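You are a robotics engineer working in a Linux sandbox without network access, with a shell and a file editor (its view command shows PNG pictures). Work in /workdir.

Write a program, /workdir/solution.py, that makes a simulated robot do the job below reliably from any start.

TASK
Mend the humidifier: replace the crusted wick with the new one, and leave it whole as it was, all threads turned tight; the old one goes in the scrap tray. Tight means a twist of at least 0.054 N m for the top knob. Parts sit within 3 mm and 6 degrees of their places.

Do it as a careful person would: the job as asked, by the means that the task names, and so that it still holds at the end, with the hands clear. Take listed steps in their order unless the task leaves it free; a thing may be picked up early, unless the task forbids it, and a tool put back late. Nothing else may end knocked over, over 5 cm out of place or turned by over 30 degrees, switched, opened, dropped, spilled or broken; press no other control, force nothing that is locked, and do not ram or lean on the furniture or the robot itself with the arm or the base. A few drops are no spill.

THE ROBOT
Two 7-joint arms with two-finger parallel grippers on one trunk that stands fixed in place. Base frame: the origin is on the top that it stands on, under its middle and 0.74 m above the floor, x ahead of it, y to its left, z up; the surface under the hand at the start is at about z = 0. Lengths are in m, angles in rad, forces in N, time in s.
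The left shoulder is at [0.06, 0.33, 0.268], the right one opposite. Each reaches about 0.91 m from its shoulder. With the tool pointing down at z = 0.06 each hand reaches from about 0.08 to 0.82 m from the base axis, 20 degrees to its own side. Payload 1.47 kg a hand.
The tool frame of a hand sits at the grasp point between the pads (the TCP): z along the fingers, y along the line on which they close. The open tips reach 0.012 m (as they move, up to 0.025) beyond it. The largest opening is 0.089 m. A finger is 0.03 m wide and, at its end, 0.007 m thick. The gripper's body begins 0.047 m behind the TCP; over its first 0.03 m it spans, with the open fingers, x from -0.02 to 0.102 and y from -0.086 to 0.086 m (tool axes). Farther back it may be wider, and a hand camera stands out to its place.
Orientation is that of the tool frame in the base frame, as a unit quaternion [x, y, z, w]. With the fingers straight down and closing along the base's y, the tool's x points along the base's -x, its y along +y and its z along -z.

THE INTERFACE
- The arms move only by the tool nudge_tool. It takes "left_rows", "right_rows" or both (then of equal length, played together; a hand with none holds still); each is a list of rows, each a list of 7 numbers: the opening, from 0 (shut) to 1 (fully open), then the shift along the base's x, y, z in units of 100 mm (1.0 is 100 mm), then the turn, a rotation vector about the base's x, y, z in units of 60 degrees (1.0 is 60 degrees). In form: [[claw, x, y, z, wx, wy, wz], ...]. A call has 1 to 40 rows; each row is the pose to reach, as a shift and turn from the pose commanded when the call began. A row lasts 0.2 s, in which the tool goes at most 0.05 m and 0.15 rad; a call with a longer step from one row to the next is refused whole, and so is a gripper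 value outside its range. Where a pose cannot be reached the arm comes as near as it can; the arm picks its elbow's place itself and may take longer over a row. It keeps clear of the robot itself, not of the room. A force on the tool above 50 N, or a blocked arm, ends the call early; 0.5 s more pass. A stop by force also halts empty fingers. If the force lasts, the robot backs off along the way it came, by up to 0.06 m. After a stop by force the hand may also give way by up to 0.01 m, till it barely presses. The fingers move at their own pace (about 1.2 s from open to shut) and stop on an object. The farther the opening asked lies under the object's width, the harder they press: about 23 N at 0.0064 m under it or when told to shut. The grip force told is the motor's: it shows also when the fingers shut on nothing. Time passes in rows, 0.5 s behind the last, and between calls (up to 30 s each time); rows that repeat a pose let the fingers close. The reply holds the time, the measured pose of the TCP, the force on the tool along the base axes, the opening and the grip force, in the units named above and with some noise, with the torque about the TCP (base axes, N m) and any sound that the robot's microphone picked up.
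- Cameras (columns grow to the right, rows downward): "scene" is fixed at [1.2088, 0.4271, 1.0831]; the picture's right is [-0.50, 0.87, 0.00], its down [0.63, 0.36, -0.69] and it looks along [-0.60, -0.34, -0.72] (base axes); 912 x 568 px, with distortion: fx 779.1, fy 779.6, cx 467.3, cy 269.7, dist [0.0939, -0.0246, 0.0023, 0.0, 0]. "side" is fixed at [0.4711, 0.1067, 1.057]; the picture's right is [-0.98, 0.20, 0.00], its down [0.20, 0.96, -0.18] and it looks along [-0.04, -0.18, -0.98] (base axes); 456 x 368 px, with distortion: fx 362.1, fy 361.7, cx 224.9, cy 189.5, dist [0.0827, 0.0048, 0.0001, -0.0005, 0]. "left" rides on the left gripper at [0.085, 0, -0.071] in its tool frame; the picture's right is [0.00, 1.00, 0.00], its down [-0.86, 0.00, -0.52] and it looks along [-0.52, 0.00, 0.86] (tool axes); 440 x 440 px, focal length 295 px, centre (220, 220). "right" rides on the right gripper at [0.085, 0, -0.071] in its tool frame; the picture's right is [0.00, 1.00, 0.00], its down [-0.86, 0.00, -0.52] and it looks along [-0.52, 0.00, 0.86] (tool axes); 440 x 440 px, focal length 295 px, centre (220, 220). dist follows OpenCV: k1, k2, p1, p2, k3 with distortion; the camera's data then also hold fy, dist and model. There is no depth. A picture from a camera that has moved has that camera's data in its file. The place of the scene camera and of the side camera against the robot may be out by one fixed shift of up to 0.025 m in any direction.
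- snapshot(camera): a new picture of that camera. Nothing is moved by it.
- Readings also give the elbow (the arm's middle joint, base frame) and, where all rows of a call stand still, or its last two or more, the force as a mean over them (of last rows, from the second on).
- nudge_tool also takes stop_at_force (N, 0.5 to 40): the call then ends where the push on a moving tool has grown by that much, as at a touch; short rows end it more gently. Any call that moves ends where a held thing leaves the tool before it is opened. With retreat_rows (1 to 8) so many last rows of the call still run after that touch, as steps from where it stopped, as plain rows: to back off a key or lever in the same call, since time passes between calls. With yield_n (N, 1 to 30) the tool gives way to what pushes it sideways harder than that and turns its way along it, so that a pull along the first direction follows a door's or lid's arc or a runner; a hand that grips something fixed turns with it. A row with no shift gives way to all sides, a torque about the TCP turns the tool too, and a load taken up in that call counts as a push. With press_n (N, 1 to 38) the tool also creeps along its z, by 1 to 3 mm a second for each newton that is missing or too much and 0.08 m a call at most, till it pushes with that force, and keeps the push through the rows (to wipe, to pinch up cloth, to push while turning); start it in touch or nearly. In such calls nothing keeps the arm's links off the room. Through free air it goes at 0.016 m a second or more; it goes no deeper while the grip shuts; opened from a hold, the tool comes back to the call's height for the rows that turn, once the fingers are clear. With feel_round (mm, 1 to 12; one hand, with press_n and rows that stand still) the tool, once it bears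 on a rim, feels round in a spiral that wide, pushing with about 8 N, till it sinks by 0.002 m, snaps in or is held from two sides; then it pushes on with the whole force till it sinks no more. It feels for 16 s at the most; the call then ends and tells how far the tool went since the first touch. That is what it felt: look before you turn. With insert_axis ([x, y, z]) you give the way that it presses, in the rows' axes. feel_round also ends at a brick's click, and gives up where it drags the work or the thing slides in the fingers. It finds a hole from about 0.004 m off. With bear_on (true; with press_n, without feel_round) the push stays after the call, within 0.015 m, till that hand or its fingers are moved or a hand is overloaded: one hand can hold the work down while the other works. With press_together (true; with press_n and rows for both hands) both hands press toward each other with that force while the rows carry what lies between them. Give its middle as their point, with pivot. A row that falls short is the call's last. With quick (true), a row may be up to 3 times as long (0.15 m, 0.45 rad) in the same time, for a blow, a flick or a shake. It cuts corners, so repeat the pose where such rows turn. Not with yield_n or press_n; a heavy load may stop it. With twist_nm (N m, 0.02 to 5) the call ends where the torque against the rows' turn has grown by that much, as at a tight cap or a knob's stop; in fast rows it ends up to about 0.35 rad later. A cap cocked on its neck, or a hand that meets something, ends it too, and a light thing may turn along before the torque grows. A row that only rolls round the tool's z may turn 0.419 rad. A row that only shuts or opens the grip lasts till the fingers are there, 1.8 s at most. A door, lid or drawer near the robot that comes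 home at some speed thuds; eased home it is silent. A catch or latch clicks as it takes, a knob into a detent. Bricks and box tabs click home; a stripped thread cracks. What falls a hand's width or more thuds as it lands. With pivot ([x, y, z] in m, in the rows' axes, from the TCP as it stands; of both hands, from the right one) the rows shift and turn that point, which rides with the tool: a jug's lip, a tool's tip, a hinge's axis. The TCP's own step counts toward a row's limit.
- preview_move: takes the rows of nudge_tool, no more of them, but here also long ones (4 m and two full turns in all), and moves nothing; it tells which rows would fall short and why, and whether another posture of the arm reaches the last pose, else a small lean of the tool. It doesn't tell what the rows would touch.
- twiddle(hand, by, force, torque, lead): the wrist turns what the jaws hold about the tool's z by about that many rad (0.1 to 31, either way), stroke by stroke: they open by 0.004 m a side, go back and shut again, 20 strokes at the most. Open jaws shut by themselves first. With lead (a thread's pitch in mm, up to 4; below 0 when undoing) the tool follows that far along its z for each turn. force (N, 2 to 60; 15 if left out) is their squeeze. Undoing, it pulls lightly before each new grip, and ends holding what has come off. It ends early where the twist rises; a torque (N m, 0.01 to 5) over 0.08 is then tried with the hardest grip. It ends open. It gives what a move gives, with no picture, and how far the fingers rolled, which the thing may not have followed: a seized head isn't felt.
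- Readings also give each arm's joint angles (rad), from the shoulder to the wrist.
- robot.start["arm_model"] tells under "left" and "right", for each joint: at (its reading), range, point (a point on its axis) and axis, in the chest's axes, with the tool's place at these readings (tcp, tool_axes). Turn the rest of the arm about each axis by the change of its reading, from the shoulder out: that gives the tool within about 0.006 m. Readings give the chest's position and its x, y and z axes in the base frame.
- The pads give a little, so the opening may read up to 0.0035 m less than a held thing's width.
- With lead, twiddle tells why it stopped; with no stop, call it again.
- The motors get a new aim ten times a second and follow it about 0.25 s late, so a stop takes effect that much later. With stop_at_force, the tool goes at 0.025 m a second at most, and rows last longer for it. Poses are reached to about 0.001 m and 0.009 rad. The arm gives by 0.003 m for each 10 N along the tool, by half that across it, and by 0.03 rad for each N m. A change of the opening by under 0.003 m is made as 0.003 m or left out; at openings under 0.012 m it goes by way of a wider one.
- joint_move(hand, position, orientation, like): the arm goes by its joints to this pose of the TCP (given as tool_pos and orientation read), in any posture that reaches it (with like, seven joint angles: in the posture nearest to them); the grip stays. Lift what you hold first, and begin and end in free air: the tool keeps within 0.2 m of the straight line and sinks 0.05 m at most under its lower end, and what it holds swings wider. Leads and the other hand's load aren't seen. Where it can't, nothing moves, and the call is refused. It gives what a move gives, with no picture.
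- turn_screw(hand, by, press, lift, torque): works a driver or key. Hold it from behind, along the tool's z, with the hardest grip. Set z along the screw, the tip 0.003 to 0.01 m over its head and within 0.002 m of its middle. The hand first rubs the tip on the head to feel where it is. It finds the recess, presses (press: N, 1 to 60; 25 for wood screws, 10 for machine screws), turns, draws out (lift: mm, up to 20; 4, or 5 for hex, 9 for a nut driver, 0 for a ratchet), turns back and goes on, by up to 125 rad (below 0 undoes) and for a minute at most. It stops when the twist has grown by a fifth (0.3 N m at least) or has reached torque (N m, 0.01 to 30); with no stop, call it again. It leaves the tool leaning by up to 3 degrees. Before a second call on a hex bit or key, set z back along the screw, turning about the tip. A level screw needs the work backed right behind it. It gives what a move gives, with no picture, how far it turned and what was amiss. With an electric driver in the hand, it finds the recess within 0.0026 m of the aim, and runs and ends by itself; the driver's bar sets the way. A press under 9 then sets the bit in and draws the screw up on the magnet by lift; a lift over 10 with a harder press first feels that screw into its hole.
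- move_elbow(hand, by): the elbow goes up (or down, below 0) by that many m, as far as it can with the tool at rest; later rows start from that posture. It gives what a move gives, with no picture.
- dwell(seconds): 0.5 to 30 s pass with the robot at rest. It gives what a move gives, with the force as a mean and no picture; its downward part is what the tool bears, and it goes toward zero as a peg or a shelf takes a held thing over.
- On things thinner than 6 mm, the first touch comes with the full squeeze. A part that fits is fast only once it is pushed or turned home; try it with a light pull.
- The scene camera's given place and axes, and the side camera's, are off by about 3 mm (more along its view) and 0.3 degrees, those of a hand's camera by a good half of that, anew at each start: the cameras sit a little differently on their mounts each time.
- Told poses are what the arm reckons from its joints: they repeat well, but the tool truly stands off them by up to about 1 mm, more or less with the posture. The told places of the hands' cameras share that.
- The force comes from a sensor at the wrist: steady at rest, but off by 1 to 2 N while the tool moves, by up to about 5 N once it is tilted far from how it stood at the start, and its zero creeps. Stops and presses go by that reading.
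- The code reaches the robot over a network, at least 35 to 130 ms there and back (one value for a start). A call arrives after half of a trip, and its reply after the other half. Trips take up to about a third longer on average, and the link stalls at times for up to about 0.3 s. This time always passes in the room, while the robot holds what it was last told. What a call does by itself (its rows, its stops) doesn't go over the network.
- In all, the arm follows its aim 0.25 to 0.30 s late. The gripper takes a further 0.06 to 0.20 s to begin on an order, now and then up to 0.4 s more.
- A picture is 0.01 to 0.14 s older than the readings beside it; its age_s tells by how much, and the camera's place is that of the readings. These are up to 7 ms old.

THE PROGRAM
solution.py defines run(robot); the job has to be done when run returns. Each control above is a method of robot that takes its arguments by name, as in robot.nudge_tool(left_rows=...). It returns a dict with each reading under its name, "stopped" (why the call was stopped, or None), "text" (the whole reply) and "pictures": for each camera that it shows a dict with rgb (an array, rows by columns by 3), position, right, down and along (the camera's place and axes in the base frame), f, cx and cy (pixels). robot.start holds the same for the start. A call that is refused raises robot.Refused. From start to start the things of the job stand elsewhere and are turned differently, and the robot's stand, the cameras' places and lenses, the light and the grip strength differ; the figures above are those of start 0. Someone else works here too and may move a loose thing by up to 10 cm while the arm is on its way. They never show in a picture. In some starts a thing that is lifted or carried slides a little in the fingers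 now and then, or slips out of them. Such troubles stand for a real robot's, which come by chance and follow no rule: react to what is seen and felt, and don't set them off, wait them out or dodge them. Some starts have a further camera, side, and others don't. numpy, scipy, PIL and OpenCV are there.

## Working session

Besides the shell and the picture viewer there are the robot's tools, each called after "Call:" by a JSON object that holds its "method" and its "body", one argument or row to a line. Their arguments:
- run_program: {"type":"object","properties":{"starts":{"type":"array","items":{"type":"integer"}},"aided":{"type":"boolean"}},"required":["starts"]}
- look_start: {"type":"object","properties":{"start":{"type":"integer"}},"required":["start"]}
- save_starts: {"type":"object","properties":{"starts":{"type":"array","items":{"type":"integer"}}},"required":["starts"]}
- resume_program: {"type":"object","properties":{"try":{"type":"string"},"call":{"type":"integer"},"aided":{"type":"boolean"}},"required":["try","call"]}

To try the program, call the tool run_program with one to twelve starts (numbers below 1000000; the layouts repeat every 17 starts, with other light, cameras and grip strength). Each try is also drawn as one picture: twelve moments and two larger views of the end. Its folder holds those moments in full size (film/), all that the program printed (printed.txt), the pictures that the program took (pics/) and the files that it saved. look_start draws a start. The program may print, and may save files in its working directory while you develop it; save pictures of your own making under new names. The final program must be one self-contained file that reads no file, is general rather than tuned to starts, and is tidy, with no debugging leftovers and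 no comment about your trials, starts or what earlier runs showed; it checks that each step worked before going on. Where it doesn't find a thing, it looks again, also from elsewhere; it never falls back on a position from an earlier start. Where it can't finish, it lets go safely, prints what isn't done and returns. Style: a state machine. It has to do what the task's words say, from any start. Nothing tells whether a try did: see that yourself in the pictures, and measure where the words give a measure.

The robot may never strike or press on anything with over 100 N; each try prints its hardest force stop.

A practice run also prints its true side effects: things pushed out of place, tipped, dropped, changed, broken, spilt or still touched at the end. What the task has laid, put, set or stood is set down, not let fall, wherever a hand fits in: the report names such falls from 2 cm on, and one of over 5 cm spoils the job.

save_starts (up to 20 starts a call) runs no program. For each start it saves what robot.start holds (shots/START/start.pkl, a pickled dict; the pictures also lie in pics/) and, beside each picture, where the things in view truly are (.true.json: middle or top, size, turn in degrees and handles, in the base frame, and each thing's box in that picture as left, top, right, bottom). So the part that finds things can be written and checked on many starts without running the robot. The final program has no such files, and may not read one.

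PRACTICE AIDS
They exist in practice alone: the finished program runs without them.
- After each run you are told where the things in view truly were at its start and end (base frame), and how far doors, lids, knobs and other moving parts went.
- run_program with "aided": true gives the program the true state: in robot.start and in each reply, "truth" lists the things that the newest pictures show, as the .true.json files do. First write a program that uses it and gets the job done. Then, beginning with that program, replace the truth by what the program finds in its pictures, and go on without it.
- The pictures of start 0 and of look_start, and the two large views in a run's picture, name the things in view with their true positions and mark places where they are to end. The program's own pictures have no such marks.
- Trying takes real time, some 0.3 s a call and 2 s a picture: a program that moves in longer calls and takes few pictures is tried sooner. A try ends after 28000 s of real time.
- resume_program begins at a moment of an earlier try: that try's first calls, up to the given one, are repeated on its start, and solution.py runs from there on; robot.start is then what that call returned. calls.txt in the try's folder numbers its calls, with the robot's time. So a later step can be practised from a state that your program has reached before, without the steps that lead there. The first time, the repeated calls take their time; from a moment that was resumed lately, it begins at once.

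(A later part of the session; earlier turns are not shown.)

```bash
cd /workdir && cat src/worker.py
```

```text
# ---------------------------------------------------------------- looking, taking and putting

FAST, CARRY, SLOW, FEEL = 0.04, 0.03, 0.015, 0.002     # metres a row
TOUCH = 3.5
NEAR = 0.05
TIP = BOARD_TOP + ROD_TOP
PROBES = [np.zeros(3)] * 2 + [r * heading(a + 500 * r) for r, count in ((0.0016, 6), (0.003, 9))
                              for a in np.arange(count) * 2 * np.pi / count]


class Worker:
    """The working hand with what it holds; each skill checks its own outcome."""

    def __init__(self, hand, world):
        self.hand, self.world = hand, world
        self.held = self.hold = self.gripped = None
        self.azimuths = {}

    # moving

    def held_pose(self):
        return self.hand.pose.then(self.hold)

    def cruising(self, tool):
        """The pose, at the height where the hand and its load pass over everything."""
        spheres = placed_spheres(tool, self.hand.opening)
        lowest = (spheres[:, 2] - spheres[:, 3]).min()
        if self.held:
            lowest = min(lowest, tool.then(self.hold).to_world(self.held.shape.hull())[:, 2].min())
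        return tool.shifted(UP * (CRUISE - lowest))

    def overhead(self, tool, rise=0.0):
        """A pose in reach over this one, upright enough for the camera to see what lies below."""
        above = self.cruising(Pose(tool.position, tool_axes(azimuth_of(tool), min(tilt_of(tool), 0.25))))
        inward = -heading(self.hand.bearing(tool.position))
        options = [above.shifted(UP * rise + inward * 0.01 * k) for k in sorted(range(-20, 40), key=abs)]
        return next((pose for pose in options if self.hand.spare(pose) > 0), options[0])

    def check_hold(self):
        if self.held and self.hand.opening < self.held.width - 0.005:
            raise Slipped(f"the {self.held.name} has left the fingers")

    def go(self, *legs, **options):
        stopped = self.hand.move(*legs, **options)
        self.check_hold()
        if stopped:
            raise Moved(f"the arm was stopped: {stopped}")

    def feel(self, *legs, force=TOUCH, opening=None):
        """Goes along the legs till it touches something; tells whether it did."""
        stopped = self.hand.move(*legs, opening=opening, stop_at_force=force)
        self.check_hold()
        return bool(stopped)

    def rise(self):
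        """The legs that lead straight up to the cruising height."""
        up = self.cruising(self.hand.aim)
        return [(up, CARRY)] * 2 if up.position[2] > self.hand.aim.position[2] + 0.004 else []

    def travel(self, goal, opening=None):
        self.go(*self.rise(), (goal, CARRY if self.held else FAST), opening=opening)

    def settle(self, tool):
        """Goes to the pose and makes up for what the arm's joints fall short of it."""
        self.go((tool, SLOW))
        miss = (tool.position - self.hand.pose.position) * [1, 1, 0]
        if np.linalg.norm(miss) > 0.0004:
            self.go((tool.shifted(miss), SLOW))

    def stance(self, part, hold, place, posts, first=None):
        """The best tool pose for the part at this place that the robot says it can reach."""
        for _, tool in self.world.stances(part, hold, place, posts, first)[:4]:
            if self.hand.reaches(self.cruising(self.hand.aim), self.cruising(tool), tool):
                return tool
        return None

    # looking

    def look(self):
        """A new view; the held part is measured in it and then masked."""
        view = self.hand.look()
        if self.held:
            self.measure_hold(view)
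            view.hide(self.held_pose().to_world(self.held.shape.hull()))
        return view

    def measure_hold(self, view):
        """Fits the held part; its height and lean stay as gripped unless it has clearly slid in the fingers."""
        tool, gripped = self.hand.pose, self.hand.pose.then(self.gripped)
        seen = sight(view, self.held, self.held_pose(), (0.003, 0.0007, 0.003), (0.025, 0.09, 0.01), tool.axes)
        if not seen.sure:
            return
        slide = gripped.inverse().then(seen.pose)
        if abs(slide.position[2]) > 0.002 or slide.lean > 0.05:
            self.gripped = tool.inverse().then(seen.pose)
        else:
            seen = sight(view, self.held, gripped, (0.002, 0.002, 0.0002), (0.01, 0.01, 0), gripped.axes, slack=5)
        self.hold = tool.inverse().then(seen.pose)

    def lookouts(self, point):
        """Views of a point's surroundings from one side after another."""
        for aside, rise in ((0.13, 0.0), (-0.13, 0.0), (0.0, 0.1)):
            azimuth = self.hand.azimuth_at(point, SWINGS[0])
            place = point + self.hand.sign * aside * heading(azimuth + np.pi / 2)
            place = place if self.world.bench.open_at(place) else point - 0.1 * heading(azimuth)
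            self.travel(self.overhead(Pose(place, tool_axes(azimuth)), rise))
            yield self.look()

    def find(self, part, guess, view):
        """Where the part stands: near the guess in this view, else wherever a search shows it."""
        seen = sight(view, part, guess)
        if seen.sure:
            return seen.pose
        bench = self.world.bench
        for view in chain([view], self.lookouts(guess.position)):
            seen = search(view, part, guess, 0.14, bench.open_at)
            if seen:
                return sight(view, part, Pose(bench.surface(seen.pose.position), guess.axes)).pose
        raise Lost(part)

    def find_base(self, view=None, stack=None):
        world, known, aim = self.world, self.world.base, self.hand.aim
        pose = self.find(humidifier(stack or world.stack), known, view or self.look())
        world.base = Pose(pose.to_world(UP * ROD_TOP)).at_height(BOARD_TOP)
        if apart(known.position, world.base.position) > 0.012 or self.hand.aim is not aim:
            raise Moved("the humidifier stands elsewhere")

    def find_lying(self, part):
        known, aim = self.world.lying[part], self.hand.aim
        pose = self.find(part, known, self.look())
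        self.world.lying[part] = pose = upright(pose.at_height(self.world.floor(pose.position)))
        if apart(known.position, pose.position) > 0.012 or self.hand.aim is not aim:
            raise Moved(f"the {part.name} stands elsewhere")
        return pose

    def find_mounted(self, part):
        self.find_base()
        return Pose(self.world.seat(part))

    def find_tray(self):
        known, aim = self.world.tray, self.hand.aim
        for view in chain([self.look()], self.lookouts(known.position)):
            pose = search_tray([view], known.position, 0.24)
            if pose:
                self.world.tray = pose
                if apart(known.position, pose.position) > 0.03 or self.hand.aim is not aim:
                    raise Moved("the scrap tray stands elsewhere")
                return
        raise Stuck("the scrap tray is not to be seen")

    # taking

    def take(self, part, hold, tool, find):
        """Comes down on the part, looking at it twice on the way, and grips it."""
        azimuth, opening = azimuth_of(tool), open_for(part)
        self.travel(self.overhead(tool))
        pose = find(part)
        tool = tool_for(hold, pose.position, azimuth)
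        if apart(self.hand.aim.position, tool.position) > 0.003 or self.hand.aim.position[2] > tool.position[2] + 0.065:
            self.go((self.cruising(tool), FAST), (tool.shifted(UP * NEAR), CARRY), opening=opening)
            pose = find(part)
            tool = tool_for(hold, pose.position, azimuth)
        if self.feel((tool.shifted(UP * 0.035), SLOW), (tool, SLOW), force=6, opening=opening):
            raise Moved(f"the hand met something over the {part.name}")
        self.grip(part, pose)

    def grip(self, part, pose):
        self.hand.grip(part.width - 0.008)
        if abs(self.hand.opening - part.width) > 0.004:
            self.hand.grip(open_for(part))
            raise Moved(f"the fingers missed the {part.name}")
        hold = self.hand.pose.inverse().then(pose)
        self.held = part
        self.hold = self.gripped = Pose(hold.position * [1, 0, 1], hold.axes)

    def lift(self):
        """Draws the held part straight up to the cruising height, and measures how it sits in the hand."""
        self.go((self.cruising(self.hand.aim), SLOW))
        self.look()

    # putting

    def let_go(self):
        """Opens the fingers and draws them up from the part; returns where it was left."""
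        pose, opening = self.held_pose(), open_for(self.held)
        self.held = None
        self.go((self.hand.aim, 1), (self.hand.aim.shifted(UP * NEAR), SLOW), opening=opening)
        return pose

    def lower_onto(self, place, azimuth, force=TOUCH):
        """Lowers the held part till it bears on something; returns how far its foot is over the place."""
        tool = tool_for(self.hold, place, azimuth)
        near = tool.shifted(UP * 0.009)
        legs = [(near, SLOW)] if self.hand.aim.position[2] > near.position[2] else []
        self.feel(*legs, (tool.shifted(-UP * 0.012), FEEL), force=force)
        return self.held_pose().position[2] - place[2]

    def set_down(self, place, azimuth):
        part, tool = self.held, tool_for(self.hold, place, azimuth)
        self.go(*self.rise(), (self.cruising(tool), CARRY), (tool.shifted(UP * NEAR), CARRY))
        self.look()
        if self.lower_onto(place, azimuth) > 0.012:
            raise Moved(f"something is in the way of the {part.name}")
        self.world.lying[part] = upright(self.let_go().at_height(place[2]))
        self.azimuths[part, "lying"] = azimuth
        self.find_lying(part)

    def over_rod(self, azimuth, gap, offset=0.0):
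        """The tool pose that holds the mouth of the part's hole `gap` (m) over the rod's tip."""
        place = self.world.base.at_height(TIP + gap - self.held.entry).position
        return tool_for(self.hold, place + offset, azimuth)

    def aim_at_rod(self, azimuth):
        """Looks at the rod from near by and brings the held part over it."""
        above = self.cruising(self.over_rod(azimuth, 0))
        if tilt_of(above) > 0.5:
            self.go((above.shifted(-0.06 * heading(azimuth)), CARRY))
            self.find_base()
        self.go((self.cruising(self.over_rod(azimuth, 0)), CARRY))
        self.find_base()

    def enter_rod(self, azimuth):
        """Slips the held part's hole over the rod's tip, feeling round for it if need be."""
        for attempt, offset in enumerate(PROBES):
            if attempt == 1:
                self.go(*self.rise())
                self.aim_at_rod(azimuth)
            if self.held.entry and attempt < 2:
                self.feel((self.over_rod(azimuth, 0.012), SLOW))
            self.settle(self.over_rod(azimuth, 0.004, offset))
            self.feel((self.hand.aim.shifted(-UP * 0.013), FEEL))
            if self.held_pose().to_world(UP * self.held.entry)[2] < TIP - 0.006:
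                return
            self.go((self.hand.aim.shifted(UP * 0.005), SLOW))
        raise Moved(f"the {self.held.name} doesn't find the rod")

    def slide_home(self, azimuth):
        """Lowers the held part along the rod to its seat, trying a little aside where it catches."""
        part, start = self.held, self.held_pose().position
        place = np.array([*start[:2], self.world.seat(part)[2]])
        for offset in PROBES[1:9]:
            if self.lower_onto(place + offset, azimuth) < 0.003:
                return
            self.go((self.hand.aim.shifted(UP * 0.003), SLOW))
        raise Moved(f"the {part.name} doesn't go down to its seat")
```

```bash
cd /workdir && cat src/job.py; cat exp/devlog.py; cat exp/show.sh
```

```text
# ---------------------------------------------------------------- the job

ASSEMBLY = (NEW_WICK, *MOUNTED)
PITCH = 0.00125
THREAD_LENGTH = 0.0075
PRESS = 5
TIGHT = 0.08
UNDO, DO_UP = 1, -1


class Job:
    """The state machine: each state does one step, checks it, and returns the next state."""

    def __init__(self, robot):
        self.hands = {1: Hand(robot, "left"), -1: Hand(robot, "right")}
        self.views = [hand.look(robot.start["pictures"][hand.side]) for hand in self.hands.values()]
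        self.hand = self.world = self.worker = self.home = None
        self.calibrated, self.tight = False, True

    def survey(self):
        """Finds the board and the things on it, and takes the arm that isn't needed out of the way."""
        for sign, hand in self.hands.items():
            hand.move((Pose([0.27, sign * 0.22, 0.42], tool_axes(0.0)), FAST))
            self.views.append(hand.look())
        bench = Bench(self.views)
        self.hand, idle = self.hands[bench.free_side], self.hands[-bench.free_side]
        rest = np.array([0.3, idle.sign * 0.4, 0.42])
        idle.move((Pose(rest, tool_axes(idle.azimuth_at(rest, SWINGS[0]))), FAST))
        middle = Pose(bench.board.position)
        for along in (-0.2, 0.05, -0.1, None):
            base = search_all(self.views, humidifier((OLD_WICK, *MOUNTED)), middle, 0.33, bench.on_board)
            wick = search_all(self.views, NEW_WICK, middle, 0.33, bench.on_board)
            tray = search_tray(self.views, middle.position, 0.42)
            if base and wick and tray:
                break
            if along is None:
                raise Stuck("the humidifier, the new wick or the scrap tray is not to be seen")
            point = bench.board.to_world(np.array([along, 0, 0.33]))
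            self.hand.move((Pose(point, tool_axes(self.hand.azimuth_at(point, SWINGS[0]))), FAST))
            self.views.append(self.hand.look())
        base, wick = (upright(seen.pose.at_height(BOARD_TOP)) for seen in (base, wick))
        self.world = World(self.hand, bench, base, tray, wick)
        self.worker = Worker(self.hand, self.world)
        return self.decide

    def decide(self):
        """Picks the next step from where the parts are."""
        world, held = self.world, self.worker.held
        if held:
            return self.scrap if held is OLD_WICK else self.mount if held is self.wanted() else self.park
        if OLD_WICK in world.stack and KNOB not in world.stack:
            return self.take_off
        if KNOB in world.stack and (OLD_WICK in world.stack or not self.tight):
            if world.knob_spare(world.base.position) < 0.012:
                return self.bring_closer
            return self.calibrate if not self.calibrated else self.unscrew if OLD_WICK in world.stack else self.screw
        if self.wanted():
            return self.fetch
        return self.put_back if self.home is not None else self.inspect

    def wanted(self):
        """The loose part that has to go to its place next, if any."""
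        world = self.world
        if OLD_WICK in world.stack:
            return None
        if OLD_WICK in world.lying and not world.in_tray(world.lying[OLD_WICK].position):
            return OLD_WICK
        return ASSEMBLY[len(world.stack)] if len(world.stack) < len(ASSEMBLY) else None

    def calibrate(self):
        """Finds how the camera sits on the hand, from views of the humidifier with the wrist rolled."""
        hand, world = self.hand, self.world
        point = world.base.at_height(0.235).position - 0.025 * heading(hand.bearing(world.base.position))
        self.worker.travel(Pose(point, tool_axes(hand.azimuth_at(point, SWINGS[0]))), open_for(KNOB))
        shots = []
        for k in range(4):
            if k:
                hand.roll(hand.sign * 1.55)
            shots.append((hand.look(), hand.pose))
            self.worker.find_base(shots[-1][0])

        def mount(values):
            return CAMERA.then(Pose(values[:3], turn(values[3:6])))

        def scene(values):
            for view, tool in shots:
                view.camera = tool.then(mount(values))
            return [(view, humidifier(world.stack).shape, world.base.shifted(values[6:])) for view, _ in shots]

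        values, share = fit(scene, (0.0015, 0.0015, 0.003, 0.003, 0.003, 0.003, 0.005, 0.005, 0.0003))
        if share < 0.6:
            raise Moved("the views of the humidifier don't agree")
        hand.camera, self.calibrated = mount(values), True
        world.base = world.base.shifted(values[6:] * [1, 1, 0])
        return self.decide

    # the humidifier as a whole

    def carry_humidifier(self, goal):
        """Takes it by the tight knob and carries it just clear of the board."""
        worker, world = self.worker, self.world
        hold = intended_hold(KNOB, 25)
        far = max(world.seat(KNOB), goal + UP * KNOB.seat, key=lambda point: apart(point, self.hand.shoulder))
        tool = worker.stance(KNOB, hold, far, world.posts(BOWL))
        if not tool:
            raise Stuck("the knob is out of reach")
        azimuth = azimuth_of(tool)
        worker.take(KNOB, hold, tool_for(hold, world.seat(KNOB), azimuth), worker.find_mounted)
        start, end = self.hand.aim, self.hand.aim.shifted(goal - world.seat(BOWL))
        try:
            worker.go((start.shifted(UP * 0.006), FEEL), (end.shifted(UP * 0.006), 0.008), (end, FEEL))
        finally:
            world.base = Pose(worker.let_go().position).at_height(BOARD_TOP)
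        worker.find_base()

    def bring_closer(self):
        self.home = self.world.seat(BOWL) if self.home is None else self.home
        self.carry_humidifier(self.world.work_spot())
        return self.decide

    def put_back(self):
        if self.world.clear_way(self.home) > 0.005:
            self.carry_humidifier(self.home)
        self.home = None
        return self.decide

    # the knob

    def see_knob(self):
        """Finds the humidifier's axis, and the knob's pose on it."""
        world, view = self.world, self.hand.look()
        guess = Pose(world.seat(KNOB) + UP * world.knob_rise)
        hidden = view.hidden
        view.hide(guess.to_world(KNOB.shape.hull()))
        self.worker.find_base(view, world.stack[:-1])
        view.hidden = hidden
        seen = sight(view, KNOB, world.base.at_height(guess.position[2]), (1e-4, 1e-4, 0.003), (0, 0, 0))
        if seen.sure:
            world.knob_rise = seen.pose.position[2] - world.seat(KNOB)[2]
        return Pose(world.seat(KNOB) + UP * world.knob_rise)

    def grip_knob(self, way):
        """Winds the open hand back for a stroke this way, and centres it on the knob."""
        hand, worker = self.hand, self.worker
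        hold, place = intended_hold(KNOB, 0), self.world.seat(KNOB) + UP * self.world.knob_rise
        around = apart(hand.aim.position, place) < 0.005 and hand.aim.position[2] < place[2] + 0.035
        if not around:
            azimuth = azimuth_of(hand.aim) if tilt_of(hand.aim) < 0.02 else hand.azimuth_at(place, SWINGS[0])
            worker.travel(tool_for(hold, place + UP * 0.03, azimuth), open_for(KNOB))
        worker.held = None
        hand.roll(hand.roll_room(-way), opening=KNOB.width + 0.009)
        pose = self.see_knob()
        tool = tool_for(hold, pose.position, azimuth_of(hand.aim))
        if not around and worker.feel((tool.shifted(UP * 0.02), SLOW), (tool, SLOW), force=6):
            raise Moved("the hand met something over the knob")
        if around:
            worker.go((tool, SLOW))
        worker.grip(KNOB, pose)

    def stroke(self, angle, **options):
        """Turns the held knob along its thread, bearing down so that the bowl stays put."""
        rise = angle * PITCH / (2 * np.pi)
        stopped = self.hand.roll(angle, rise, press_n=PRESS, **options)
        self.world.knob_rise = np.clip(self.world.knob_rise + rise, 0, THREAD_LENGTH)
        return stopped

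    def knob_is_free(self):
        """Whether the held knob comes up without the humidifier's weight."""
        hand = self.hand
        low = hand.aim
        self.worker.go((low.shifted(UP * 0.006), FEEL))
        pull = self.rest_force - hand.read("wrist_force")[2]
        if pull > 1.5:
            self.worker.go((hand.aim.shifted(-UP * 0.003), FEEL))
        return pull <= 1.5

    def unscrew(self):
        world, turns = self.world, 0
        for _ in range(16):
            self.grip_knob(UNDO)
            self.rest_force = self.hand.read("wrist_force")[2]
            angle = self.hand.roll_room(UNDO)
            self.stroke(angle)
            turns += angle / (2 * np.pi)
            if world.knob_rise > THREAD_LENGTH - 0.0005 and self.knob_is_free():
                world.stack, self.tight = world.stack[:-1], False
                self.worker.lift()
                self.hand.roll(self.hand.roll_room(-self.hand.sign))
                return self.decide
        raise Stuck("the knob doesn't come off")

    def start_knob(self):
        """Sets the held knob on the rod's tip and turns it till the thread has it."""
        hand, worker, world = self.hand, self.worker, self.world
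        for attempt, offset in enumerate(PROBES[1:9]):
            worker.go(*worker.rise())
            hand.roll(hand.roll_room(UNDO))
            azimuth = azimuth_of(hand.aim)
            worker.aim_at_rod(azimuth)
            worker.settle(worker.over_rod(azimuth, 0.004, offset))
            worker.feel((hand.aim.shifted(-UP * 0.012), 0.0015), force=3)
            hand.roll(hand.roll_room(DO_UP), per_row=ROW_TURN, about=worker.held_pose().position, press_n=PRESS)
            worker.look()
            rise = worker.held_pose().position[2] - world.seat(KNOB)[2]
            if rise < THREAD_LENGTH + 0.0015:
                world.stack, world.knob_rise = (*world.stack, KNOB), min(rise, THREAD_LENGTH)
                return self.screw
        raise Stuck("the knob doesn't take the thread")

    def screw(self):
        hand, world = self.hand, self.world
        for _ in range(16):
            self.grip_knob(DO_UP)
            idle_twist = hand.read("wrist_torque")[2]
            if world.knob_rise > 1.2 * PITCH:
                self.stroke(hand.roll_room(DO_UP), twist_nm=0.15)
                continue
            for _ in range(8):
                if hand.roll_room(DO_UP) > -0.3:
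                    break
                if self.stroke(max(hand.roll_room(DO_UP), -4.6), per_row=0.12, twist_nm=0.06) and self.tighten(idle_twist):
                    self.worker.let_go()
                    hand.roll(hand.roll_room(-hand.sign))
                    self.see_knob()
                    if world.knob_rise > 0.002:
                        raise Stuck("the knob binds above its seat")
                    self.tight = True
                    return self.decide
        raise Stuck("the knob doesn't get tight")

    def tighten(self, idle_twist):
        """Turns on in small steps; tells whether the twist has come to what is tight."""
        hand = self.hand
        for _ in range(5):
            self.stroke(DO_UP * 0.1, per_row=0.05)
            if hand.read("wrist_torque")[2] - idle_twist >= TIGHT:
                return True
        return False

    # the parts

    def take_off(self):
        """Lifts the topmost part off the rod."""
        worker, world = self.worker, self.world
        part = world.stack[-1]
        for tilt in world.rod_tilts(part):
            hold = intended_hold(part, tilt)
            tool = worker.stance(part, hold, world.seat(part), world.posts(BOWL))
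            if tool:
                worker.take(part, hold, tool, worker.find_mounted)
                worker.azimuths[part, "rod"] = azimuth_of(tool)
                world.stack = world.stack[:-1]
                worker.lift()
                return self.decide
        raise Stuck(f"the hand can't get at the {part.name}")

    def fetch(self):
        """Picks up the loose part that is wanted next."""
        worker, world, part = self.worker, self.world, self.wanted()
        for tilt in world.rod_tilts(part) if part is not OLD_WICK else part.tilts:
            hold = intended_hold(part, tilt)
            tool = worker.stance(part, hold, world.lying[part].position, world.posts(part),
                                 worker.azimuths.get((part, "lying")))
            if tool:
                worker.take(part, hold, tool, worker.find_lying)
                del world.lying[part]
                worker.lift()
                return self.decide
        raise Stuck(f"the hand can't get at the {part.name}")

    def park(self):
        """Sets the held part down where it can wait."""
        worker, world, part = self.worker, self.world, self.worker.held
        place = world.parking_spot(part, [worker.hold])
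        tool = worker.stance(part, worker.hold, place, world.posts(part))
        if not tool:
            raise Stuck(f"there is no room to set the {part.name} down")
        worker.set_down(place, azimuth_of(tool))
        return self.decide

    def scrap(self):
        """Sets the old wick down in the tray."""
        worker, world = self.worker, self.world
        tool = worker.stance(OLD_WICK, worker.hold, world.tray.position, world.posts("tray"))
        if not tool:
            raise Stuck("the hand can't get at the scrap tray")
        worker.travel(worker.overhead(tool))
        worker.find_tray()
        worker.set_down(world.tray.position, azimuth_of(tool))
        return self.decide

    def mount(self):
        """Threads the held part on the rod and lowers it to its seat."""
        worker, world, part = self.worker, self.world, self.worker.held
        tool = worker.stance(part, worker.hold, world.seat(part), world.posts(BOWL), worker.azimuths.get((part, "rod")))
        if not tool:
            raise Stuck(f"the hand can't bring the {part.name} to the rod")
        azimuth = azimuth_of(tool)
        worker.travel(worker.overhead(tool))
        if part is KNOB:
            return self.start_knob
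        worker.find_base()
        worker.aim_at_rod(azimuth)
        worker.enter_rod(azimuth)
        worker.slide_home(azimuth)
        worker.let_go()
        world.stack = (*world.stack, part)
        worker.find_base()
        return self.decide

    def recover(self):
        """Finds the part that has left the fingers: back on the rod, or standing nearby."""
        worker, world, part = self.worker, self.world, self.worker.held
        last, worker.held = worker.held_pose(), None
        worker.go((self.hand.aim, 1), *worker.rise(), opening=open_for(part))
        worker.travel(worker.overhead(self.hand.aim))
        view = worker.look()
        if apart(last.position, world.base.position) < 0.03:
            worker.find_base(view)
            seen = sight(view, part, Pose(world.seat(part)), (0.001, 0.001, 0.001))
            if seen.sure and seen.tint > 0.15:
                world.stack = (*world.stack, part)
                return self.decide
        world.lying[part] = upright(worker.find(part, Pose(world.bench.surface(last.position)), view))
        return self.decide

    def inspect(self):
        """Has a last look at the work, and takes the hand clear of it."""
        self.worker.find_base()
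        self.worker.go((self.worker.overhead(self.hand.aim, 0.08), CARRY))
        print("The humidifier has its new wick and is closed; the old wick is in the scrap tray.")
        return None

    def give_up(self, reason):
        print(f"The job is not done: {reason}.")


def run(robot):
    job = Job(robot)
    state, setbacks = job.survey, 0
    while state:
        try:
            state = state()
        except (Moved, Slipped, Lost) as trouble:
            print(f"Setback: {trouble}.")
            setbacks += 1
            state = job.give_up(trouble) if setbacks > 12 else job.decide if isinstance(trouble, Moved) else job.recover
        except (Stuck, robot.Refused) as trouble:
            state = job.give_up(trouble)


# ================= DEV LOG =================
import sys, time, pickle, traceback
np.set_printoptions(precision=1, suppress=True, linewidth=200)
TRUE = {'humidifier': 'humidifier water bowl', 'old wick': 'crusted wick', 'new wick': 'new wick', 'retainer': 'wick retainer', 'fan': 'fan cartridge',
        'spacer': 'spacer', 'housing': 'humidifier housing', 'deflector': 'air deflector', 'knob': 'top knob'}
DEV = {'calls': 0, 'pics': 0, 'truth': [], 't': 0, 'sights': [], 'quiet': 0}
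def _true(name):
    for t in DEV['truth']:
        if TRUE.get(name, '?') in t['name'] and 'centre' in t: return t
def _chain(n=3):
    f = sys._getframe(2); out = []
    while f and len(out) < n:
        if f.f_code.co_name not in ('<genexpr>', '<listcomp>', 'wrapper', 'go', 'feel', 'move', 'nudge'): out.append(f.f_code.co_name)
        f = f.f_back
    return '<'.join(out)
_sight = sight
def sight(view, part, guess, *a, **k):
    seen = _sight(view, part, guess, *a, **k)
    if DEV['quiet']: return seen
    t = _true(part.name); err = ''
    if t:
        h = t['foot_top_z']; mid = seen.pose.to_world(UP * (ROD_TOP if part.name == 'humidifier' else part.shape.height / 2))
        err = 'ERR %s z %.1f ttilt %s' % ((mid[:2] - t['centre'][:2]) * 1000, (seen.pose.position[2] - h[0]) * 1000, t['tilt'])
    print('      see p%d %s %s d%s lean %.1f e%.2f c%.2f %s [%s]' % (getattr(view, 'no', -1), part.name, seen.pose.position * 1000, (seen.pose.position - guess.position) * 1000, np.degrees(seen.pose.lean), seen.edges, seen.tint, err, _chain(3)))
    DEV['sights'].append(dict(pic=getattr(view, 'no', -1), part=part.name, cam=(view.camera.position, view.camera.axes), guess=(guess.position, guess.axes), pose=(seen.pose.position, seen.pose.axes),
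                              edges=seen.edges, tint=seen.tint, true=t, why=_chain(3), stack=[p.name for p in DEV['job'].world.stack] if DEV.get('job') and DEV['job'].world else None, tool=getattr(view, 'tool', None), mat=view.mat_tone))
    return seen
_look = Hand.look
def look(self, picture=None):
    v = _look(self, picture); v.no = DEV['calls'] if picture is None else 0; v.tool = (self.pose.position, self.pose.axes, self.opening, self.side); return v
Hand.look = look
_nudge = Hand.nudge
def nudge(self, rows, end, **o):
    st = _nudge(self, rows, end, **o); r = self.reply; snd = [l for l in r['text'].split('\n') if 'sound' in l or 'heard' in l]
    print('   %d t%.1f %s n%d p%s miss%s az%.0f sw%.0f ti%.0f F%s Tz%.2f o%.1f %s%s%s [%s]' % (DEV['calls'], r['time_s'], self.side[0], len(rows), self.pose.position * 1000, (self.pose.position - end.position) * 1000, np.degrees(azimuth_of(self.pose)), np.degrees(self.swing(self.pose)),
          np.degrees(tilt_of(self.pose)), self.read('wrist_force'), self.read('wrist_torque')[2], self.opening * 1000, ','.join(k[:5] for k in o), ' STOP:' + st[:110] if st else '', ' SOUND:%s' % snd if snd else '', _chain(2)))
    return st
Hand.nudge = nudge
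def _state(name):
    f = getattr(Job, name)
    def wrapper(self, *a):
        DEV['job'] = self
        print('== %s call %d t%.0f cpu%.0f held=%s stack=%d' % (name, DEV['calls'], DEV['t'], time.process_time(), self.worker and self.worker.held and self.worker.held.name, len(self.world.stack) if self.world else -1))
        if name == 'recover':
            r = self.hand.robot; r.dwell(seconds=1.0); r.snapshot(camera='scene'); print('   SLIP truth', _true(self.worker.held.name) if self.worker.held else None, 'last', self.worker.held_pose().position * 1000)
        try: return f(self, *a)
        finally:
            if name == 'calibrate': m = CAMERA.inverse().then(self.hand.camera); print('   mount mm', m.position * 1000, 'mrad', rotvec(m.axes) * 1000)
    setattr(Job, name, wrapper)
for _n in 'survey calibrate bring_closer put_back unscrew start_knob screw take_off fetch park scrap mount recover inspect'.split(): _state(_n)
class Spy:
    def __init__(self, robot): self._r = robot
    def __getattr__(self, name):
        f = getattr(self._r, name)
        if name in ('start', 'Refused') or not callable(f): return f
        def call(*a, **k):
            DEV['calls'] += 1
            rep = f(*a, **k)
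            if 'truth' in rep: DEV['truth'] = rep['truth']
            DEV['t'] = rep.get('time_s', DEV['t'])
            if name == 'preview_move' and 'every row is in reach' not in rep: print('   PREVIEW', rep['text'][:300])
            return rep
        return call
_run = run
def run(robot):
    DEV['truth'] = robot.start.get('truth', [])
    try: _run(Spy(robot))
    except Exception: print(traceback.format_exc())
    print('END t', DEV['t'], 'calls', DEV['calls'], 'cpu', time.process_time())
    pickle.dump(DEV['sights'], open('sights.pkl', 'wb'))
#!/bin/bash
# show.sh run from_call to_call : compact log
awk -v a=$2 -v b=$3 '{ if ($1 ~ /^[0-9]+$/) c=$1; if (c>=a && c<=b) print }' /workdir/runs/$1/printed.txt | grep -v "search<" | sed -e 's/STOP:stopped in row \([0-9]*\) ([a-z]* hand): /STOP\1 /; s/the force on the tool changed.*\[/F [/; s/the torque grew.*\[/T [/; s/   */ /g; s/\[ /[/g; s/find<//; s/measure_hold<look/mh/; s/ttilt 0 //' | cut -c1-${4:-170}
```

```bash
cd /workdir && ls runs/ && for d in runs/013_start*; do echo "== $d"; grep -E "Setback|SLIP|PREVIEW|END|not done|Traceback" $d/printed.txt | cut -c1-400; done; ls runs/013_start1
```

```text
002_start0
003_start0
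004_start0
005_start0
006_start0
007_start0
008_start0
009_start0
010_start0
011_start0
011_start2
012_start0
012_start2
012_start5
012_start9
013_start1
013_start10
013_start11
013_start12
013_start13
013_start14
013_start3
013_start4
013_start5
013_start6
013_start7
013_start8
== runs/013_start1
Setback: the fan has left the fingers.
   SLIP truth {'name': 'fan cartridge', 'centre': [0.621, 0.006, 0.104], 'size': [0.076, 0.078, 0.024], 'yaw': -148.0, 'tilt': 0, 'foot_top_z': [0.092, 0.116]} last [621.4   5.7 144.6]
Setback: the new wick stands elsewhere.
Setback: the new wick stands elsewhere.
Setback: the deflector has left the fingers.
   SLIP truth {'name': 'air deflector', 'centre': [0.682, 0.133, 0.018], 'size': [0.08, 0.08, 0.017], 'yaw': -138.0, 'tilt': 0, 'foot_top_z': [0.009, 0.026]} last [657.6  87.  197.7]
END t 616.2 calls 412 cpu 10.985161176
== runs/013_start10
Setback: the new wick stands elsewhere.
END t 557.7 calls 379 cpu 9.660601386
== runs/013_start11
Setback: the fan has left the fingers.
   SLIP truth {'name': 'fan cartridge', 'centre': [0.599, 0.263, 0.012], 'size': [0.076, 0.078, 0.024], 'yaw': 155.0, 'tilt': 0, 'foot_top_z': [0.0, 0.024]} last [584.4 236.6  62.4]
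Setback: the fingers missed the fan.
Setback: the fan stands elsewhere.
Setback: the fan has left the fingers.
   SLIP truth {'name': 'fan cartridge', 'centre': [0.598, 0.342, 0.012], 'size': [0.076, 0.078, 0.024], 'yaw': 159.0, 'tilt': 0, 'foot_top_z': [0.0, 0.024]} last [615.1 327.7  72.6]
END t 628.9 calls 417 cpu 11.719347927
== runs/013_start12
END t 574.3 calls 362 cpu 10.370612044
== runs/013_start13
Setback: the new wick stands elsewhere.
Setback: the housing has left the fingers.
   SLIP truth {'name': 'humidifier housing', 'centre': [0.556, 0.22, 0.055], 'size': [0.124, 0.124, 0.11], 'yaw': -180.0, 'tilt': 0, 'foot_top_z': [0.0, 0.11]} last [524.7 220.3  70.2]
END t 567.1 calls 365 cpu 10.531977403
== runs/013_start14
Setback: the housing has left the fingers.
   SLIP truth {'name': 'humidifier housing', 'centre': [0.584, 0.273, 0.055], 'size': [0.124, 0.124, 0.11], 'yaw': -171.0, 'tilt': 0, 'foot_top_z': [0.0, 0.11]} last [586.7 279.7  77.9]
END t 556.7 calls 383 cpu 9.880425902
== runs/013_start3
END t 551.9 calls 347 cpu 9.682395713
== runs/013_start4
END t 620.0 calls 374 cpu 10.609873153
== runs/013_start5
END t 619.9 calls 382 cpu 11.356593327
== runs/013_start6
END t 532.3 calls 345 cpu 9.134647134
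== runs/013_start7
END t 565.6 calls 352 cpu 9.300298446
== runs/013_start8
END t 579.7 calls 357 cpu 9.472132334
calls.txt
film
film.png
pics
printed.txt
sights.pkl
solution.py
```

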